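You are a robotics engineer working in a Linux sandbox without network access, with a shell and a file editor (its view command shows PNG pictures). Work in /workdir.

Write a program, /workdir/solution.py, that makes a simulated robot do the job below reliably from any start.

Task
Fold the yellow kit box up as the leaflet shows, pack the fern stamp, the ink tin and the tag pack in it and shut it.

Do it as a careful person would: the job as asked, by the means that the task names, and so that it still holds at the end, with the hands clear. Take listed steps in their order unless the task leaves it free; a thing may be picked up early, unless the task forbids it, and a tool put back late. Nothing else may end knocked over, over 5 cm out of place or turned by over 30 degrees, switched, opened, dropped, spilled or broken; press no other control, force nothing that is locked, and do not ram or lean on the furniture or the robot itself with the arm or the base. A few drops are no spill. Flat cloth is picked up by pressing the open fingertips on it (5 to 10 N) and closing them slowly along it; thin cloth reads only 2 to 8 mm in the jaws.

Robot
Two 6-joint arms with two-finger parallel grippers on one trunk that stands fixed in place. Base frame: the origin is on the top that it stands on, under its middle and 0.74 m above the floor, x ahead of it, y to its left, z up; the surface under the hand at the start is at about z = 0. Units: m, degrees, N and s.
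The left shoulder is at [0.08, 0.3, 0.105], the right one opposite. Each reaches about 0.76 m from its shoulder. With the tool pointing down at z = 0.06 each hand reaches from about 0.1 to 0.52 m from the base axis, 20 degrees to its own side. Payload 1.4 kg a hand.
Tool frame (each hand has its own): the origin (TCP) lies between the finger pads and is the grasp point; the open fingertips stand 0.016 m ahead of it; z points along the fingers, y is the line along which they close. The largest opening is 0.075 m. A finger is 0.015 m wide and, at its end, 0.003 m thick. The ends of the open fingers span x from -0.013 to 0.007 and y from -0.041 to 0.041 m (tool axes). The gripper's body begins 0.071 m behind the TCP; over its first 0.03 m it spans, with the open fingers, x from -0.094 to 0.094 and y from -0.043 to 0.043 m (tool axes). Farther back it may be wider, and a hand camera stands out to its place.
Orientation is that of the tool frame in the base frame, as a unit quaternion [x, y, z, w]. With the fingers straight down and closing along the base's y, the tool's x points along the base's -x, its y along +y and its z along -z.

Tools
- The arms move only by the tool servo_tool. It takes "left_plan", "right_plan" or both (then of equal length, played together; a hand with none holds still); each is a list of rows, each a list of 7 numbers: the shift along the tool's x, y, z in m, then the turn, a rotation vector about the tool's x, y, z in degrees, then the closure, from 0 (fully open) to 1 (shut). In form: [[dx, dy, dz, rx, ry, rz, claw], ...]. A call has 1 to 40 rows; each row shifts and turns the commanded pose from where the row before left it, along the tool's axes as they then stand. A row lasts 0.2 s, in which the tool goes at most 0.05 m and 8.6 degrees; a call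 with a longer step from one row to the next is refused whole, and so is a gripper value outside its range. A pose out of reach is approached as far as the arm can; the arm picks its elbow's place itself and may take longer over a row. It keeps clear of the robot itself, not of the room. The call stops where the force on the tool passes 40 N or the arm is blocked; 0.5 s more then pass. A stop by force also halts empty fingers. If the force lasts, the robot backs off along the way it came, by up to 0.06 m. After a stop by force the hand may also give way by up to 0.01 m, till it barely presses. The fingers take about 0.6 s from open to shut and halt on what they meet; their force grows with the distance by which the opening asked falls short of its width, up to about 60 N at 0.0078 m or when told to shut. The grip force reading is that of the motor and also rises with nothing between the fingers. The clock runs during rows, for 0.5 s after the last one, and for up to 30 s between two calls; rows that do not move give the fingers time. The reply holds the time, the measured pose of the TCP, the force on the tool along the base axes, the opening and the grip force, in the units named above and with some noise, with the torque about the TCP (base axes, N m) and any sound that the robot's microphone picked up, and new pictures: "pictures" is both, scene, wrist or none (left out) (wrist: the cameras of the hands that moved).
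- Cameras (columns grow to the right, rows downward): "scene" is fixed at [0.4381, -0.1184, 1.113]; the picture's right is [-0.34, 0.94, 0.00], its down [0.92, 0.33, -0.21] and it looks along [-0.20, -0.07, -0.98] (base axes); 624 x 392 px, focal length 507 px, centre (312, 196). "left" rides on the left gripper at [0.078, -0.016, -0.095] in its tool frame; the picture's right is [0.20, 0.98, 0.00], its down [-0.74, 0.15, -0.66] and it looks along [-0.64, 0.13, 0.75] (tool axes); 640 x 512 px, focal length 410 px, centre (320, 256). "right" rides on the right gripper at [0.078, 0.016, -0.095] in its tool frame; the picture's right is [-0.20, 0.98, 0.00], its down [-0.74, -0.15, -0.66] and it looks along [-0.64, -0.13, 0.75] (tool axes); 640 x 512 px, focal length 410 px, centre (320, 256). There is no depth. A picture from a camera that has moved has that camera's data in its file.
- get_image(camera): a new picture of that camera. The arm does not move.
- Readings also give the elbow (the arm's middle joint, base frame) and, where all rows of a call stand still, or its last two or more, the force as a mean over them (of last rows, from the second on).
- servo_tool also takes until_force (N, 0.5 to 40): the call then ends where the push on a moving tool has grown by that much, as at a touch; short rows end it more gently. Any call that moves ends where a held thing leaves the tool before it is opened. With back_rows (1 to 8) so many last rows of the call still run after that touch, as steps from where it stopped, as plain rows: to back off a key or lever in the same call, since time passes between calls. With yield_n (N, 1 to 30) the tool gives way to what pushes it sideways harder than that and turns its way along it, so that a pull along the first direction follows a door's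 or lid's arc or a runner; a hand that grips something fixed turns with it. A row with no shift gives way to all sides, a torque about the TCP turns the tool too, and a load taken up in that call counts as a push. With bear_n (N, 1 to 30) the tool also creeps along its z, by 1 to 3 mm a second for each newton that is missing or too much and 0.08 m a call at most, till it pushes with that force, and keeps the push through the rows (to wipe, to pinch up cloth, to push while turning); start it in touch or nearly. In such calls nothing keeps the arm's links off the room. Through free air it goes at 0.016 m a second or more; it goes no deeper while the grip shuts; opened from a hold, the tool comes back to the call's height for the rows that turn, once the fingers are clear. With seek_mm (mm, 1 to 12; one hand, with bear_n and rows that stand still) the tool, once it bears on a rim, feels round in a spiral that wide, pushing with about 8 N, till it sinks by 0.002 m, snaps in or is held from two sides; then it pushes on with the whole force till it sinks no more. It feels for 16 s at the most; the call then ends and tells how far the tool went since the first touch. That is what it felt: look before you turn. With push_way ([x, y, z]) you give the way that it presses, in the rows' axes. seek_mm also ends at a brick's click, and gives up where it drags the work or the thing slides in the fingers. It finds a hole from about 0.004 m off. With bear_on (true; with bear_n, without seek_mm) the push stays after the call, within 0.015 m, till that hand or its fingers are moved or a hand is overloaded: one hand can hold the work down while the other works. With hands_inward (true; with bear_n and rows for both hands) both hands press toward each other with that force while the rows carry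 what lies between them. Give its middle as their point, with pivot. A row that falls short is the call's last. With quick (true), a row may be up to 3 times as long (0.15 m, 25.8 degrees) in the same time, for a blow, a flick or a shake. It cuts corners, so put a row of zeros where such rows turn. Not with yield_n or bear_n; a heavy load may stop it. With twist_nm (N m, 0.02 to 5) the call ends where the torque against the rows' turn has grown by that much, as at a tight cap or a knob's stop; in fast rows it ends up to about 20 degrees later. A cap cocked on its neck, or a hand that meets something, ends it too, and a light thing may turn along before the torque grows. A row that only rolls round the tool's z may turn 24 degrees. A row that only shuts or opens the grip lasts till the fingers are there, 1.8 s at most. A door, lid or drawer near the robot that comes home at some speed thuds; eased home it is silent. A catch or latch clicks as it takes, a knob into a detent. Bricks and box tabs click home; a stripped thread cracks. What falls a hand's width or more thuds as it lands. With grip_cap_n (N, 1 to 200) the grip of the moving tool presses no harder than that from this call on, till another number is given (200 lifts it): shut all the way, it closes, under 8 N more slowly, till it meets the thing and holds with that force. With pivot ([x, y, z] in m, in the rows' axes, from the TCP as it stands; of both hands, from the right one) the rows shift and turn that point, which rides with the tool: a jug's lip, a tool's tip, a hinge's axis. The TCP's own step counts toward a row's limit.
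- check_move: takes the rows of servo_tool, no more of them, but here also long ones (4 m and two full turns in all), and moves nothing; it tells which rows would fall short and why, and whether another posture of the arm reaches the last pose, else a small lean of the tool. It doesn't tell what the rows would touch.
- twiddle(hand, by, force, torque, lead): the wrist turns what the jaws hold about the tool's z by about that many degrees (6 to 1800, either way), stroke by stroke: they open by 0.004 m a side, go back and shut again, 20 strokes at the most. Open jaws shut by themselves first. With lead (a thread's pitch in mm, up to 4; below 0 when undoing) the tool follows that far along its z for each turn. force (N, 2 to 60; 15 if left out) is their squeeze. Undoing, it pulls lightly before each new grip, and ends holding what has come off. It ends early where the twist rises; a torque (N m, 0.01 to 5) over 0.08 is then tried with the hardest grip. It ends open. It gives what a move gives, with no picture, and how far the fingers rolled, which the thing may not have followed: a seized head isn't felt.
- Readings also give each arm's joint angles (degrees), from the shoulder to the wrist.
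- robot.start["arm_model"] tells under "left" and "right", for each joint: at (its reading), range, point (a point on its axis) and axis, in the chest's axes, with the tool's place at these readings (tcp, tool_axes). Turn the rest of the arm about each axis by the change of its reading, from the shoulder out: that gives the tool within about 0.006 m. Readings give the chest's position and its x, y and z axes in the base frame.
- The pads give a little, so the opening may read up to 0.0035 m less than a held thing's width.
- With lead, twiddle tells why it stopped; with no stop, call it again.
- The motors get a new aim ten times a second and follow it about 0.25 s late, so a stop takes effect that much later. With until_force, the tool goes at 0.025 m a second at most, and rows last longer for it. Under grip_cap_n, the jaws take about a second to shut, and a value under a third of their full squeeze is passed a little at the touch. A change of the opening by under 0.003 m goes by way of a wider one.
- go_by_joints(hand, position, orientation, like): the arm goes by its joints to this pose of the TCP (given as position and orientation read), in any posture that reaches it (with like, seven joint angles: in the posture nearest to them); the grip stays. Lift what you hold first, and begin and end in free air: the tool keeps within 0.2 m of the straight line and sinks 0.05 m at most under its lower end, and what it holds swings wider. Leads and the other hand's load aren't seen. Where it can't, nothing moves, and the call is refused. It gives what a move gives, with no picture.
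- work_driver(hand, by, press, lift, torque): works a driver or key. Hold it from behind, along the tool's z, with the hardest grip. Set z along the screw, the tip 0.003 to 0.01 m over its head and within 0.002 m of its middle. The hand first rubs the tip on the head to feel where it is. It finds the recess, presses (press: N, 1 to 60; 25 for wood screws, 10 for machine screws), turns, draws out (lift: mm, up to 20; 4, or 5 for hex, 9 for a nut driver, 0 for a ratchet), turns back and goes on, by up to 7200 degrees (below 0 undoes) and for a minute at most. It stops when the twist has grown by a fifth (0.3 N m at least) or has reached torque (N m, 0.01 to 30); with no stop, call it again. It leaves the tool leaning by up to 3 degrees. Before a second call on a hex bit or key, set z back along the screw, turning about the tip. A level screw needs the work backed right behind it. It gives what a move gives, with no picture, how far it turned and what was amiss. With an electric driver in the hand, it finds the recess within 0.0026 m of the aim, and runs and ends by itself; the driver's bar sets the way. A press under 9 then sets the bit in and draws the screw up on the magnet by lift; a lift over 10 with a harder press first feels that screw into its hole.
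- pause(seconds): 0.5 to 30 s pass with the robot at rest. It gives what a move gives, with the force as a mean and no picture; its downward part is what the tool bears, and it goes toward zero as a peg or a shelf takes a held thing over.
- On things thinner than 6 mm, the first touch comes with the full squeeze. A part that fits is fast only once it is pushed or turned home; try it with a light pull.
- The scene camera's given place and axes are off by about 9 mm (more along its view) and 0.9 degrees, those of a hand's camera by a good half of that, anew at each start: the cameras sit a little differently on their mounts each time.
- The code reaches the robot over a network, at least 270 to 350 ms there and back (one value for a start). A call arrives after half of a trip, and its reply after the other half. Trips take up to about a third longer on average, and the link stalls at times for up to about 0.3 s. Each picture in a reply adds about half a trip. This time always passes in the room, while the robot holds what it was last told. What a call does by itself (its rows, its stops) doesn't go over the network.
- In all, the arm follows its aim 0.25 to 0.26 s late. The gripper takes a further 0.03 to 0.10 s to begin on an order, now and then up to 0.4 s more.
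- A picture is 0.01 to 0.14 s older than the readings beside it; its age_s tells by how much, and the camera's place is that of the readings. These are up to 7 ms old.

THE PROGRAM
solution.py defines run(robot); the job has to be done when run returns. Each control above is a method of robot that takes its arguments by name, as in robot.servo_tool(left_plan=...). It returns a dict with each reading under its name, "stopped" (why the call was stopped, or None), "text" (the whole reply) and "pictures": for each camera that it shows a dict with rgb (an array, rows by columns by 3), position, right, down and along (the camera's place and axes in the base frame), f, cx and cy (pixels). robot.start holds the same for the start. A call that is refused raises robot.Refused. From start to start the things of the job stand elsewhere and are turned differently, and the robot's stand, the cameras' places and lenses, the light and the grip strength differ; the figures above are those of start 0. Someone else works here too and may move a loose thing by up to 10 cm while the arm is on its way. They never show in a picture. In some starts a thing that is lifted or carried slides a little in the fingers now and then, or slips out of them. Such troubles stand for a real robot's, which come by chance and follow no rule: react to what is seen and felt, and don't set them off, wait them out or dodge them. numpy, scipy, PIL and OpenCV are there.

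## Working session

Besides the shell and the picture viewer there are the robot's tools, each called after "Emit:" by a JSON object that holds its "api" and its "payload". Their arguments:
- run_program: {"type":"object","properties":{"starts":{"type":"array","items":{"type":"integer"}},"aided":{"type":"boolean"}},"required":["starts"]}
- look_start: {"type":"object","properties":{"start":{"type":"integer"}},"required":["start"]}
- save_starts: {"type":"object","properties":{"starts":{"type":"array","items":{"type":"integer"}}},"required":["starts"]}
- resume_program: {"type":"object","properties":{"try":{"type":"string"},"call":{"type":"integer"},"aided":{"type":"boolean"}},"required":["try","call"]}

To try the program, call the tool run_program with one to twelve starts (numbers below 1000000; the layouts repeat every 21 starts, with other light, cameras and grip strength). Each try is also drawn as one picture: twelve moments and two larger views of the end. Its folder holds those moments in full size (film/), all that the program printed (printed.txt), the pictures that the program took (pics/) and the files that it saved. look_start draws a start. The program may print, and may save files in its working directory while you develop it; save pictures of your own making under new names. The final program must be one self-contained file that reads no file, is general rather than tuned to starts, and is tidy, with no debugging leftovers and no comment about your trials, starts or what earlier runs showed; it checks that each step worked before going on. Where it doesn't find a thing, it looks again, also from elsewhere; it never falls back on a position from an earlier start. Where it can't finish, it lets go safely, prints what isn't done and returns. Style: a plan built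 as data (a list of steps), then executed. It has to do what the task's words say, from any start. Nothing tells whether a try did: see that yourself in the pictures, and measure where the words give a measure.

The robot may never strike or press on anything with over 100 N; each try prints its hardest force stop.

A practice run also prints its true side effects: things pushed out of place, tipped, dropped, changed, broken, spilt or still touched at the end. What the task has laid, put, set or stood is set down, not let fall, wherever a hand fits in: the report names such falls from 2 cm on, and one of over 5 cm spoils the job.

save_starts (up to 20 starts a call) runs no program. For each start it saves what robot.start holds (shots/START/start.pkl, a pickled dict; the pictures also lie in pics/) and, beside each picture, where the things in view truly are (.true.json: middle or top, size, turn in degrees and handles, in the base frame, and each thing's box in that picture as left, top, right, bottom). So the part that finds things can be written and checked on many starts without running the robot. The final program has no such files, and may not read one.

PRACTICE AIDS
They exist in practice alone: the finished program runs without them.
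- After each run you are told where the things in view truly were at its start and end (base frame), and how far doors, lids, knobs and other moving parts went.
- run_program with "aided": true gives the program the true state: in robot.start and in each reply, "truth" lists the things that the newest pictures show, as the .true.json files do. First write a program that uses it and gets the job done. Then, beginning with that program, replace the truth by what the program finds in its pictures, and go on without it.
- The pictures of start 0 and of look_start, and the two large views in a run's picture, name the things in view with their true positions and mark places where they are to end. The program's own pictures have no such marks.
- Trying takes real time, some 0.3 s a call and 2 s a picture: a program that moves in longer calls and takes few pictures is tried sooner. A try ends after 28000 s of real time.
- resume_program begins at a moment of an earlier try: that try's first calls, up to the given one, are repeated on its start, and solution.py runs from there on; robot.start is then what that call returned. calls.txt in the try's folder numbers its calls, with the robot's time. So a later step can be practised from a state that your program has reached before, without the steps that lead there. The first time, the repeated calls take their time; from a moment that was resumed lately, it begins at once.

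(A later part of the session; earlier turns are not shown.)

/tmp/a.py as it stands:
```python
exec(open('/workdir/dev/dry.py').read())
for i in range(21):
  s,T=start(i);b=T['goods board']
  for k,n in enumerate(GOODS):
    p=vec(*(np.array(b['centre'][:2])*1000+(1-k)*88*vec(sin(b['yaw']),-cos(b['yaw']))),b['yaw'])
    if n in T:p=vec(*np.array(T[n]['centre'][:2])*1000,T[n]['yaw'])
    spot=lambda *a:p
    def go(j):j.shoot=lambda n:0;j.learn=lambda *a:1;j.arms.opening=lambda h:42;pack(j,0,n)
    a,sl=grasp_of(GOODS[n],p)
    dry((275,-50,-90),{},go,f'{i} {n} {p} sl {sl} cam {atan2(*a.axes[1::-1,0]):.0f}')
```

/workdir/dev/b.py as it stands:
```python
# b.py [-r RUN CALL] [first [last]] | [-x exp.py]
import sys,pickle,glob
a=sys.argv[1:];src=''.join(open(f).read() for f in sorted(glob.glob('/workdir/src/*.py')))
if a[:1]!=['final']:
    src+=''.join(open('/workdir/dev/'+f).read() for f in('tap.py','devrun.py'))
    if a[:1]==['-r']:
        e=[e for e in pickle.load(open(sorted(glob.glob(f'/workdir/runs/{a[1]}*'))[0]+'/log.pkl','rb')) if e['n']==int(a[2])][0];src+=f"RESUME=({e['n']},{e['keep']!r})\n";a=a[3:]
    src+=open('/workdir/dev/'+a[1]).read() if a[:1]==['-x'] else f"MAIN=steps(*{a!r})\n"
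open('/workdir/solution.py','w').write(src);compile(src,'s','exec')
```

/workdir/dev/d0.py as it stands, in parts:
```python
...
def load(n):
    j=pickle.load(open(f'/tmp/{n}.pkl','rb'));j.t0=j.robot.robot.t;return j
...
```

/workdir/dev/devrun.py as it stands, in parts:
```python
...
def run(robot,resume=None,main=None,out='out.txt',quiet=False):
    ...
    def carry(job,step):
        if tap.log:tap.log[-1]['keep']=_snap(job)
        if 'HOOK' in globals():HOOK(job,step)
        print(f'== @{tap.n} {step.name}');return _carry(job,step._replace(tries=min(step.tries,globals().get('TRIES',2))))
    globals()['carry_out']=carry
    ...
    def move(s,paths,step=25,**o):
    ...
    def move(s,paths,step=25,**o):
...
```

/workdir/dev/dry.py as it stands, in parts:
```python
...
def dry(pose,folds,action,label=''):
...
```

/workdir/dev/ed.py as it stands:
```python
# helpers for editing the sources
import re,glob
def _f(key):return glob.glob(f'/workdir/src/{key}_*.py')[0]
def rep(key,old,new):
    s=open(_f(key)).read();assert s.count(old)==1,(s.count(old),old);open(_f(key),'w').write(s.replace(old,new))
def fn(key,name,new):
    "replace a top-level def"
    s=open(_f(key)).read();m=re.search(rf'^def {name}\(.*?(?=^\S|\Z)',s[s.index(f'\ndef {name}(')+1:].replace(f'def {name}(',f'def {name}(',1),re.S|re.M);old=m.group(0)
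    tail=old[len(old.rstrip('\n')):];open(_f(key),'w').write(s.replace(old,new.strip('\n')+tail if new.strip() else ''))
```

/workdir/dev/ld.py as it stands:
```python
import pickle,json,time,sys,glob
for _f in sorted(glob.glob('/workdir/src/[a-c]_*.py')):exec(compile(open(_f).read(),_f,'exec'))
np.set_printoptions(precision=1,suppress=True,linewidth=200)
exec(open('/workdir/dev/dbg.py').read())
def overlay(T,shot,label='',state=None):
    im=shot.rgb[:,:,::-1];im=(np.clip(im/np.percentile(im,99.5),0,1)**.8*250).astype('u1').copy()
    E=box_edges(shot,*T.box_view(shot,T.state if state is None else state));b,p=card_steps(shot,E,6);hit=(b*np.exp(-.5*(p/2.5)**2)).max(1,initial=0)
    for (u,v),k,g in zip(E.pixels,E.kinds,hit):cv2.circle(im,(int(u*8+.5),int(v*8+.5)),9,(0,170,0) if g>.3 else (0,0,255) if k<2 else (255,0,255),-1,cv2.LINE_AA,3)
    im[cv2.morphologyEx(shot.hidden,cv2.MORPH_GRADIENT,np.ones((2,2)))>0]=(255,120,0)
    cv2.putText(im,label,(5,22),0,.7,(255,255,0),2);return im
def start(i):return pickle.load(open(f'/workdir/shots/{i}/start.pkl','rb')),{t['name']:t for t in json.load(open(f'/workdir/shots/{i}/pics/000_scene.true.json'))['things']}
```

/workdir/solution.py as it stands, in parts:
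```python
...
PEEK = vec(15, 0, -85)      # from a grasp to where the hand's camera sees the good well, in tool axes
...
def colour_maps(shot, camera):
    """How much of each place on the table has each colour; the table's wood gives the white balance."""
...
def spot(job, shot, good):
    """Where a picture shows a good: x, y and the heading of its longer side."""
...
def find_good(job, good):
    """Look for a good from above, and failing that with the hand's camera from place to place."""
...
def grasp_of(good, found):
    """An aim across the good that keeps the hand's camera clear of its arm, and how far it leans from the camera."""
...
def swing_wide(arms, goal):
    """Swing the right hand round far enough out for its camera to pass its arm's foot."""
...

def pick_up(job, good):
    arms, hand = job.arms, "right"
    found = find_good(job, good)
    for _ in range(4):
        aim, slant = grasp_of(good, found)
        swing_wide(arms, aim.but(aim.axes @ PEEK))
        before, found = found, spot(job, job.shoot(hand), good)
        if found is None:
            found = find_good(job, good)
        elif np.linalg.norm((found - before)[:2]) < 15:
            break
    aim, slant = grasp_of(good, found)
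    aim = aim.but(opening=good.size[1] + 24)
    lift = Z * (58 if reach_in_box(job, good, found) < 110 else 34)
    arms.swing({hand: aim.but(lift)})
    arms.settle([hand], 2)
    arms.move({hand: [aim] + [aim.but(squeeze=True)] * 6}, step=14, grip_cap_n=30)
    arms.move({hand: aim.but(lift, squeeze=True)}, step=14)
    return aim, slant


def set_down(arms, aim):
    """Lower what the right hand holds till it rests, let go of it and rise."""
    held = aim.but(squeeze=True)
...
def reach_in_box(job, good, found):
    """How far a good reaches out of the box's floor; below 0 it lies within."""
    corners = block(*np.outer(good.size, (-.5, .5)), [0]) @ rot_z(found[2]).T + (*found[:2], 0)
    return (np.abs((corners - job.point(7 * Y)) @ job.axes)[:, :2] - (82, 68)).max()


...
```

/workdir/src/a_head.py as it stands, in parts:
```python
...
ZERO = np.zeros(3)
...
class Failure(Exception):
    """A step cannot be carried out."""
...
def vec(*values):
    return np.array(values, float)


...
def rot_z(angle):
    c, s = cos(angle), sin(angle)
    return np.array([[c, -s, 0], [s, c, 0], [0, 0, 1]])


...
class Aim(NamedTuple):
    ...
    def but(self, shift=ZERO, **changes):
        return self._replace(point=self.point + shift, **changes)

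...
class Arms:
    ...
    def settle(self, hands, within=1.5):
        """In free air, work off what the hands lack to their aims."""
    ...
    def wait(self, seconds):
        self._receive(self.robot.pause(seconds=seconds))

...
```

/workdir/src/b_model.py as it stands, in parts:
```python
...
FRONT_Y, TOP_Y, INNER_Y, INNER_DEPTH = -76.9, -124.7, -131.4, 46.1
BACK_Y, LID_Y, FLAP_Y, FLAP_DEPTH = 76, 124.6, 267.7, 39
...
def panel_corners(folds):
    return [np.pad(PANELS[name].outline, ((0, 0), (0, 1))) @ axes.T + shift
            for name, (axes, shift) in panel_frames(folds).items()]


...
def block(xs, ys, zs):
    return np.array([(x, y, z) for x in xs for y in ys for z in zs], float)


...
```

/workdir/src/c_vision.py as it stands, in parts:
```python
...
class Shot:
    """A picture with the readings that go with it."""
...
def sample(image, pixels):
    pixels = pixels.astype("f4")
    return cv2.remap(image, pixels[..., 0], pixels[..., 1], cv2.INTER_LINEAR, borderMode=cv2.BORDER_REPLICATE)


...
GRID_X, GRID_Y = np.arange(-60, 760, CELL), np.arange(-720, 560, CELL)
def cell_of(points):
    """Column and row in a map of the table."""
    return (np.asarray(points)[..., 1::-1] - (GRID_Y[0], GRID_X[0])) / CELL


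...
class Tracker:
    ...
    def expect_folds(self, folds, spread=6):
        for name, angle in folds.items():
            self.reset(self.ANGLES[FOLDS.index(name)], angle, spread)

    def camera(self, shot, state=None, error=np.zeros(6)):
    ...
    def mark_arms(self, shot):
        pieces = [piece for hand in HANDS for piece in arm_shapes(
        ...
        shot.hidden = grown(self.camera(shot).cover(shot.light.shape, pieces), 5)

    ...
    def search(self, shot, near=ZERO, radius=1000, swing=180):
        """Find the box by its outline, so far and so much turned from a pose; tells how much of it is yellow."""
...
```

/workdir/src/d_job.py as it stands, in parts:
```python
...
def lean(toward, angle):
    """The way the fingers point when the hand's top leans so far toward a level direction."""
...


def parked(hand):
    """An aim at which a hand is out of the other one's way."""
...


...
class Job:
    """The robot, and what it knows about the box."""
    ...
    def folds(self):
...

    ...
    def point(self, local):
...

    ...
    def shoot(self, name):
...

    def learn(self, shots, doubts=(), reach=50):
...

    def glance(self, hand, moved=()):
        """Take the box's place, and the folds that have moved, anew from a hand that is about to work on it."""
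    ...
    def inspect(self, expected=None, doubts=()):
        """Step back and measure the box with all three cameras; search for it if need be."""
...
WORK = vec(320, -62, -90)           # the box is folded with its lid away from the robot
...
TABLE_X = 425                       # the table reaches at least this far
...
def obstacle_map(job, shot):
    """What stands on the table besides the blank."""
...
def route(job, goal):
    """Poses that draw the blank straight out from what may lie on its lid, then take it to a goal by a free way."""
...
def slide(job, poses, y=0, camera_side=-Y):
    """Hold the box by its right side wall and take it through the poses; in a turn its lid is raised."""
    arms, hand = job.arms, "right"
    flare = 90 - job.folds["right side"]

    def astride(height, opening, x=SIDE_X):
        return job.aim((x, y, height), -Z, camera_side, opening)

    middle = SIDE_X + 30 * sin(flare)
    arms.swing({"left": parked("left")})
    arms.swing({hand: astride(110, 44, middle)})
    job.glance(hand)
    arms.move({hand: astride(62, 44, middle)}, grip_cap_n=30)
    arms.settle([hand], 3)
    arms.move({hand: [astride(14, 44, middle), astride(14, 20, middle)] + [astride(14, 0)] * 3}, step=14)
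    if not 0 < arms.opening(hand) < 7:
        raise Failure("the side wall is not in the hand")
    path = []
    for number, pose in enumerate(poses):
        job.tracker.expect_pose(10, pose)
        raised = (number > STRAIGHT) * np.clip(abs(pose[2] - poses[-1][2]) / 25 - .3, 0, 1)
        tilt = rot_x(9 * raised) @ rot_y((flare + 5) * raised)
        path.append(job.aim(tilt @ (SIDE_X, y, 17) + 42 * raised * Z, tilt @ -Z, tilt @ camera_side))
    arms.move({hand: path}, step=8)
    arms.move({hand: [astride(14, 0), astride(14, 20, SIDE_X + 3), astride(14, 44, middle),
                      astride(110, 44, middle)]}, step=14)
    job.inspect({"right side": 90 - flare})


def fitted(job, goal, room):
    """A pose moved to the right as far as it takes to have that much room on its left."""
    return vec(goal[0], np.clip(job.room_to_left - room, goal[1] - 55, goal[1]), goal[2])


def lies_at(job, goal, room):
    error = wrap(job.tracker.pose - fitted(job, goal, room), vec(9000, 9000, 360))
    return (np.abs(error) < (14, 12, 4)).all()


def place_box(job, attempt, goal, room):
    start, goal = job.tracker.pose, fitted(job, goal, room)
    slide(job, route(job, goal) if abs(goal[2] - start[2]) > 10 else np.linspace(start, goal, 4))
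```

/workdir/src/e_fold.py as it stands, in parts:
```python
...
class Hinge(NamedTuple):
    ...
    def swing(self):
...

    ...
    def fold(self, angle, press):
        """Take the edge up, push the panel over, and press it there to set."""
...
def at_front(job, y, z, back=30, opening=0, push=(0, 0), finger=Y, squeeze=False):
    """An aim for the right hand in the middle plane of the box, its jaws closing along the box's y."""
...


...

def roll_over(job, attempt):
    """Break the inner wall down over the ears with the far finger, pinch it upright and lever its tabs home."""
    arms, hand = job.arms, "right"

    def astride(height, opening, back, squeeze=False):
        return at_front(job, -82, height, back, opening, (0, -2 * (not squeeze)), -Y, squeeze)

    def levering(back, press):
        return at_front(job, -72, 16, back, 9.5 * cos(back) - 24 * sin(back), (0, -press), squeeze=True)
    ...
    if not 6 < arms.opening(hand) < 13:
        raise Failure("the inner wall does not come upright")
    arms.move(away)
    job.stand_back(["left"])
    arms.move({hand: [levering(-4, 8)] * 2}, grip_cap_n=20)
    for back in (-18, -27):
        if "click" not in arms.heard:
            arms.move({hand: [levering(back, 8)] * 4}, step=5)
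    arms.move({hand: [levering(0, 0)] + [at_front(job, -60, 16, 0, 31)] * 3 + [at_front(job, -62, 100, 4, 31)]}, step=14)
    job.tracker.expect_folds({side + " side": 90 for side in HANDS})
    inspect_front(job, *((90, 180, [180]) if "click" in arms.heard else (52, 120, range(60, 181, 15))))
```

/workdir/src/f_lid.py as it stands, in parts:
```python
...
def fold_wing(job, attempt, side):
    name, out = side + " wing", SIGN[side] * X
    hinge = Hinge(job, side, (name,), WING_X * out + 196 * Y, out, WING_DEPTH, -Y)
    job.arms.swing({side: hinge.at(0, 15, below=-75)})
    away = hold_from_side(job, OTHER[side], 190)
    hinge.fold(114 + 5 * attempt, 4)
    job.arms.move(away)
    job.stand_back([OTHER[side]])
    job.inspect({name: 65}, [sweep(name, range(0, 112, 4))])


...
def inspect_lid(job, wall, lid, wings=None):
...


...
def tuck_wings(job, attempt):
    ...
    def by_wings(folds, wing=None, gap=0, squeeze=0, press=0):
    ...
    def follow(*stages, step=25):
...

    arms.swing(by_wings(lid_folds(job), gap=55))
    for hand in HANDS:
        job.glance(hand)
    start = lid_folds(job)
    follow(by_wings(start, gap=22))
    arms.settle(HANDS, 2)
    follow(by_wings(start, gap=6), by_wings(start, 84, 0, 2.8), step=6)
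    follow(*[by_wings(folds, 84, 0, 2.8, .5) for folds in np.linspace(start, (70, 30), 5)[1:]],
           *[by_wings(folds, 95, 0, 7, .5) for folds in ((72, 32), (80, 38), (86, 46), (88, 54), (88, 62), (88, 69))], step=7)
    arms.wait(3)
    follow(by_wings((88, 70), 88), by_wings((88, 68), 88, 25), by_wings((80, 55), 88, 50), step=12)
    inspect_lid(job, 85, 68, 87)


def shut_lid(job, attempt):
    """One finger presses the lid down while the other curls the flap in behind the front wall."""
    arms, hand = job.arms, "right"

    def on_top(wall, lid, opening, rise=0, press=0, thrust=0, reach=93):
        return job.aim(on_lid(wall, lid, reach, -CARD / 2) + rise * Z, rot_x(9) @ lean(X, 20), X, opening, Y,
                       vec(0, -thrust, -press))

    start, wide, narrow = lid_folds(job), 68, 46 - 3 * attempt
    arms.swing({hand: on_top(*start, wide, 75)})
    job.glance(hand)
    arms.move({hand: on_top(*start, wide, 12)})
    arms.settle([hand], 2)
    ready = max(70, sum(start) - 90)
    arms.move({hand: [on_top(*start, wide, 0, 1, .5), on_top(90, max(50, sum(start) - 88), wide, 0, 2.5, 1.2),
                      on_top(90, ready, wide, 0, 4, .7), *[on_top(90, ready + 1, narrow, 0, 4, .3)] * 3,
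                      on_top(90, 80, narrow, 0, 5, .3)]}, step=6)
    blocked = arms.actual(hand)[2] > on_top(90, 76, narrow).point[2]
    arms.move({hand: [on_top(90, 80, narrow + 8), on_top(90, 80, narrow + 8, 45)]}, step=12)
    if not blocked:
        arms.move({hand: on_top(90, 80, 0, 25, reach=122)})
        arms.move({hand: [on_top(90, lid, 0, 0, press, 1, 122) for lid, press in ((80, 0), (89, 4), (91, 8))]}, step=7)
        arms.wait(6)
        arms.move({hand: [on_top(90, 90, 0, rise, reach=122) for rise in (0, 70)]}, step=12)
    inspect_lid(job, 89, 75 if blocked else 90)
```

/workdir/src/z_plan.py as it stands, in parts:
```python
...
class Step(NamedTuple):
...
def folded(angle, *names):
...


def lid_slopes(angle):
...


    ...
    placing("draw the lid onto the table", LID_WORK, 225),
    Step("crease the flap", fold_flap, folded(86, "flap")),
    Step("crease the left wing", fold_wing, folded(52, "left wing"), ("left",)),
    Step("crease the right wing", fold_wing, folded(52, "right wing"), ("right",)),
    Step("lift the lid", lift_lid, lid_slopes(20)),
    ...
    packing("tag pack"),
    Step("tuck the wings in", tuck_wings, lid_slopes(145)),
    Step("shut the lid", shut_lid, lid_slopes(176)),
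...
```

View /workdir/v/m.png

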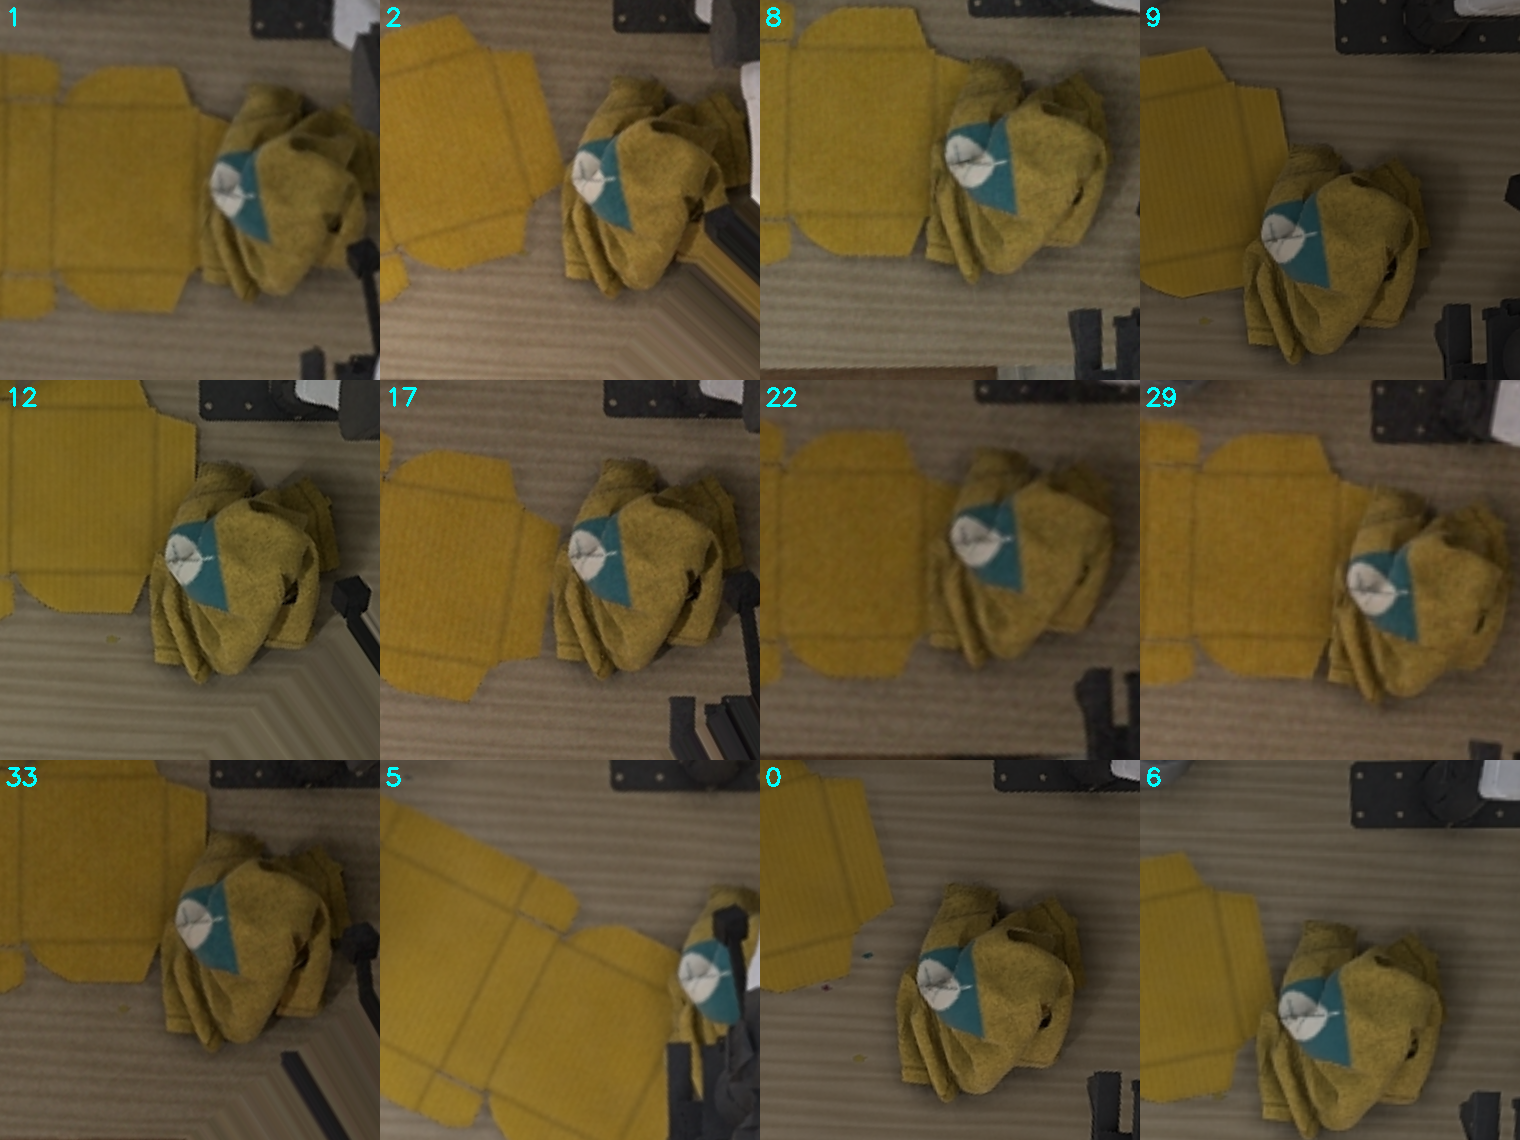

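```bash
cd /workdir; cat > /tmp/p.py <<'EOF'
exec(open('/workdir/dev/ed.py').read())
rep('d','''    arms.swing({"left": parked("left")})
    arms.swing({hand: astride(110, 44, middle)})''','''    arms.swing({hand: astride(110, 44, middle)})''')
rep('d','''                      astride(110, 44, middle)]}, step=14)
    job.inspect({"right side": 90 - flare})
''','''                      astride(110, 44, middle)]}, step=14)


def burden(job):
    """An aim that pins down what reaches onto the flat flap, if anything does."""
    edge = FLAP_Y + FLAP_DEPTH
    rows, columns = np.nonzero(job.obstacles)
    x, y, _ = ((np.c_[GRID_X[rows], GRID_Y[columns], 0 * rows] - job.point(ZERO)) @ job.axes).T
    touching = (np.abs(x) < 80) & (y > FLAP_Y) & (y < edge + 11)
    if touching.sum() < 20:
        return None
    return job.aim((np.median(x[touching]), edge + 22, 5), lean(Y, 12), Y, 56)
''')
fn('d','place_box','''def place_box(job, attempt, goal, room):
    arms, start, goal = job.arms, job.tracker.pose, fitted(job, goal, room)
    turning = abs(goal[2] - start[2]) > 10
    pin = burden(job) if turning else None
    arms.swing({"left": pin.but(130 * Z) if pin else parked("left")})
    if pin:
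        arms.move({"left": [pin.but(10 * Z), pin.but(force=-13 * Z)]}, step=18)
    slide(job, route(job, goal) if turning else np.linspace(start, goal, 4))
    if pin:
        arms.move({"left": [pin, pin.but(130 * Z)]}, step=18)
    job.inspect({"right side": job.folds["right side"]})
''')
rep('e','''[at_front(job, -62, 100, 4, 31)]}, step=14)
''','''[at_front(job, -62, 76, 4, 31)]}, step=14)
    if "click" in arms.heard:
        seat_tabs(job)
''')
rep('e','''def roll_over(job, attempt):''','''def seat_tabs(job):
    """Press on the top of the front wall till its tabs are all the way in."""
    arms, hand = job.arms, "right"

    def on_top(height, press=0):
        return job.aim((0, FRONT_Y + 4.5, height), lean(X, 10), -Y, 40, force=-press * Z)

    job.tracker.expect_folds({"front wall": 90, "inner wall": 180, "left side": 90, "right side": 90}, 2)
    arms.swing({hand: on_top(100)})
    job.glance(hand)
    arms.move({hand: on_top(60)})
    arms.settle([hand])
    arms.move({hand: [on_top(50), on_top(50, 6), on_top(50, 24)]}, step=14)
    arms.wait(3)
    arms.move({hand: [on_top(50), on_top(110)]})


def roll_over(job, attempt):''')
rep('f','''           *[by_wings(folds, 95, 0, 7, .5) for folds in ((72, 32), (80, 38), (86, 46), (88, 54), (88, 62), (88, 69))], step=7)
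    arms.wait(3)
    follow(by_wings((88, 70), 88), by_wings((88, 68), 88, 25), by_wings((80, 55), 88, 50), step=12)
    inspect_lid(job, 85, 68, 87)''','''           *[by_wings(folds, 95, 0, 7.5) for folds in ((72, 31), (82, 34), (89, 42), (90, 52), (90, 58))], step=7)
    arms.wait(3)
    follow(by_wings((90, 57), 88), by_wings((90, 56), 88, 25), by_wings((80, 50), 88, 50), step=12)
    inspect_lid(job, 84, 58, 87)''')
rep('z','lid_slopes(145)','lambda job: lid_slopes(112)(job) and folded(77, "left wing", "right wing")(job)')
rep('f','((80, 0), (89, 4), (91, 8))','((80, 0), (86, 3), (90, 4.5))')
rep('g','''def pick_up(job, good):''','''def colour_at(job, shot, good, found):
    """How much of a good's place has its colour."""
    job.tracker.mark_arms(shot)
    maps = colour_maps(shot, job.tracker.camera(shot))
    spots = block(*np.outer(good.size, np.linspace(-.42, .42, 9)), [0]) @ rot_z(found[2]).T + (*found[:2], 0)
    own, seen = (sample(maps[colour], cell_of(spots)[None]).sum() for colour in (good.colour, "any"))
    return own / (seen + 1)


def pick_up(job, good):''')
fn('g','pick_up','''def pick_up(job, good):
    """Close in on a good, looking again at each stage; gives the grasp and its slant."""
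    arms, hand = job.arms, "right"
    found = None
    for _ in range(6):
        before = find_good(job, good) if found is None else found
        aim, slant = grasp_of(good, before)
        swing_wide(arms, aim.but(aim.axes @ PEEK))
        shot = job.shoot(hand)
        found = spot(job, shot, good)
        if found is None or np.linalg.norm((found - before)[:2]) > 15:
            continue
        aim, slant = grasp_of(good, found)
        aim = aim.but(opening=good.size[1] + 24)
        lift = Z * (58 if reach_in_box(job, good, found) < 110 else 34)
        arms.swing({hand: aim.but(lift)})
        arms.settle([hand], 2)
        if colour_at(job, job.shoot(hand), good, found) > .75 * colour_at(job, shot, good, found):
            arms.move({hand: [aim] + [aim.but(squeeze=True)] * 6}, step=14, grip_cap_n=30)
            arms.move({hand: aim.but(lift, squeeze=True)}, step=14)
            return aim, slant
    raise Failure("it does not lie still")
''')
EOF
python3 /tmp/p.py; sed -n 1,12p /tmp/g1.py | cut -c1-200; cat > /tmp/r.py <<'EOF'
exec(open('/workdir/dev/dry.py').read())
import json
for s in list(range(21))+[22,29,30,33]:
    st=pickle.load(open(f'/workdir/shots/{s}/start.pkl','rb'))
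    class R:start=st
    job=Job(R);sh=Shot('scene',st['pictures']['scene'],st);job.tracker.search(sh);job.learn([sh],reach=24);job.obstacles=obstacle_map(job,sh)
    blocked = job.obstacles[(GRID_X > 150) & (GRID_X < TABLE_X)].sum(0) > 3;job.room_to_left = GRID_Y[blocked & (GRID_Y > 30)].min(initial=400)
    pin=burden(job)
    if not pin:continue
    job.tracker.expect_folds({'right side':88});p0=job.tracker.pose;ps=route(job,fitted(job,WORK,235));D=[]
    for p in ps[2:]:
        l=(pin.point-vec(*p[:2],0))@rot_z(p[2]);D.append(min(-cv2.pointPolygonTest(c[:,:2].astype('f4'),tuple(l[:2]),True) for c in panel_corners(job.folds)))
    def go(j):j.obstacles=job.obstacles;j.room_to_left=job.room_to_left;place_box(j,0,WORK,235)
    dry(p0.round(),{'right side':88},go,f'{s} pin {pin.point.round()} pull {np.linalg.norm((ps[3]-ps[0])[:2]):.0f} mind {min(D):.0f} goal {ps[-1].round()}')
for y in(-62,-117):dry((320,y,-90),{},seat_tabs)
EOF
python3 /tmp/r.py | cut -c1-200
```

```text
exec(open('/workdir/dev/ld.py').read())
for f in 'd_job','g_goods':exec(open(f'/workdir/src/{f}.py').read())
_l=likeness
def likeness(g,c):
    global S;S=_l(g,c);return S
R={n:[] for n in GOODS}
for i in range(40):
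    s,T=start(i)
    class rb:start=s
    j=Job(rb)
    for cam in('scene','right'):
      sh=Shot(cam,s['pictures'][cam],s)
9 pin [258. 159.   5.] pull 48 mind 70 goal [ 320. -117.  -90.] [ 264. -174.   11.] 
30 pin [227. 191.   5.] pull 51 mind 73 goal [ 320. -117.  -90.] [ 228. -143.   10.] 
 (320, -62, -90) 
 (320, -117, -90) 
```

```bash
cd /workdir; sed -i 's/(y < edge + 11)/(y < edge + 18)/; s/touching.sum() < 20/touching.sum() < 15/; s/edge + 22, 5), lean/edge + 25, 5), lean/' src/d_job.py; python3 /tmp/r.py | cut -c1-200; grep -n "MORPH_OPEN" src/d_job.py
```

```text
1 pin [252. 234.   5.] pull 40 mind 60 goal [320. -62. -90.] [243. -98.  -1.] 
8 pin [188. 211.   5.] pull 60 mind 84 goal [320. -94. -90.] [ 191. -121.   -1.] 
9 pin [247. 160.   5.] pull 48 mind 73 goal [ 320. -117.  -90.] [ 264. -174.   11.] 
12 pin [186. 198.   5.] pull 68 mind 89 goal [ 320. -106.  -90.] [ 167. -134.   -1.] 
16 pin [319. 169.   5.] pull 25 mind 48 goal [320. -91. -90.] [ 231. -159.  -28.] 
17 pin [279. 172.   5.] pull 33 mind 38 goal [320. -79. -90.] [ 217. -153.  -10.] 
22 pin [287. 205.   5.] pull 42 mind 53 goal [320. -64. -90.] [ 228. -126.   -1.] 
29 pin [219. 241.   5.] pull 58 mind 72 goal [320. -64. -90.] [223. -90.  -1.] 
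30 pin [211. 191.   5.] pull 51 mind 76 goal [ 320. -117.  -90.] [ 228. -143.   10.] 
33 pin [150. 208.   5.] pull 72 mind 93 goal [320. -94. -90.] [ 157. -124.   -0.] place_box caml 82 ; slide caml 82 
 (320, -62, -90) 
 (320, -117, -90) 
131:    things = cv2.morphologyEx((things & free_view).astype("u1"), cv2.MORPH_OPEN, np.ones((4, 4)))
```

```bash
cd /workdir; sed -i 's/edge + 25, 5), lean(Y, 12), Y, 56)/edge + 24, 5), lean(Y, 16), Y + X \/ 2, 44)/' src/d_job.py; python3 /tmp/r.py | cut -c1-200 | grep -E 'cam|arms|lean|FAIL'
cat > /tmp/p.py <<'EOF'
exec(open('/workdir/dev/ed.py').read())
rep('z','''Step("crease the left wing", fold_wing, folded(52, "left wing")''','''Step("crease the left wing", fold_wing, folded(48, "left wing")''')
rep('z','''folded(52, "right wing")''','''folded(48, "right wing")''')
rep('z','folded(86, "flap")','folded(82, "flap")')
rep('f','hinge.fold(114 + 5 * attempt, 4)','hinge.fold(119 + 4 * attempt, 4)')
rep('f','job.inspect({name: 65}','job.inspect({name: 60}')
EOF
python3 /tmp/p.py; python3 /tmp/a.py | grep -c FAIL; sed -i "s/globals().get('TRIES',2)/globals().get('TRIES',3)/" dev/devrun.py; python3 dev/b.py; nproc
```

```text
16 pin [319. 168.   5.] pull 25 mind 47 goal [320. -91. -90.] [ 231. -159.  -28.] place_box leanl -6 
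0
2
Traceback (most recent call last):
  File "/tmp/a.py", line 10, in <module>
    dry((275,-50,-90),{},go,f'{i} {n} {p} sl {sl} cam {atan2(*a.axes[1::-1,0]):.0f}')
    ~~~^^^^^^^^^^^^^^^^^^^^^^^^^^^^^^^^^^^^^^^^^^^^^^^^^^^^^^^^^^^^^^^^^^^^^^^^^^^^^^
  File "<string>", line 24, in dry
  File "/tmp/a.py", line 8, in go
    def go(j):j.shoot=lambda n:0;j.learn=lambda *a:1;j.arms.opening=lambda h:42;pack(j,0,n)
                                                                                ~~~~^^^^^^^
  File "/workdir/src/g_goods.py", line 187, in pack
    grasp, slant = pick_up(job, good)
                   ~~~~~~~^^^^^^^^^^^
  File "/workdir/src/g_goods.py", line 138, in pick_up
    if colour_at(job, job.shoot(hand), good, found) > .75 * colour_at(job, shot, good, found):
       ~~~~~~~~~^^^^^^^^^^^^^^^^^^^^^^^^^^^^^^^^^^^
  File "/workdir/src/g_goods.py", line 114, in colour_at
    job.tracker.mark_arms(shot)
    ~~~~~~~~~~~~~~~~~~~~~^^^^^^
  File "/workdir/src/c_vision.py", line 323, in mark_arms
    hand, shot.joints[hand] + self.state[self.OFFSETS[hand]], shot.openings[hand], hand != shot.name)]
          ^^^^^^^^^^^
AttributeError: 'int' object has no attribute 'joints'
```

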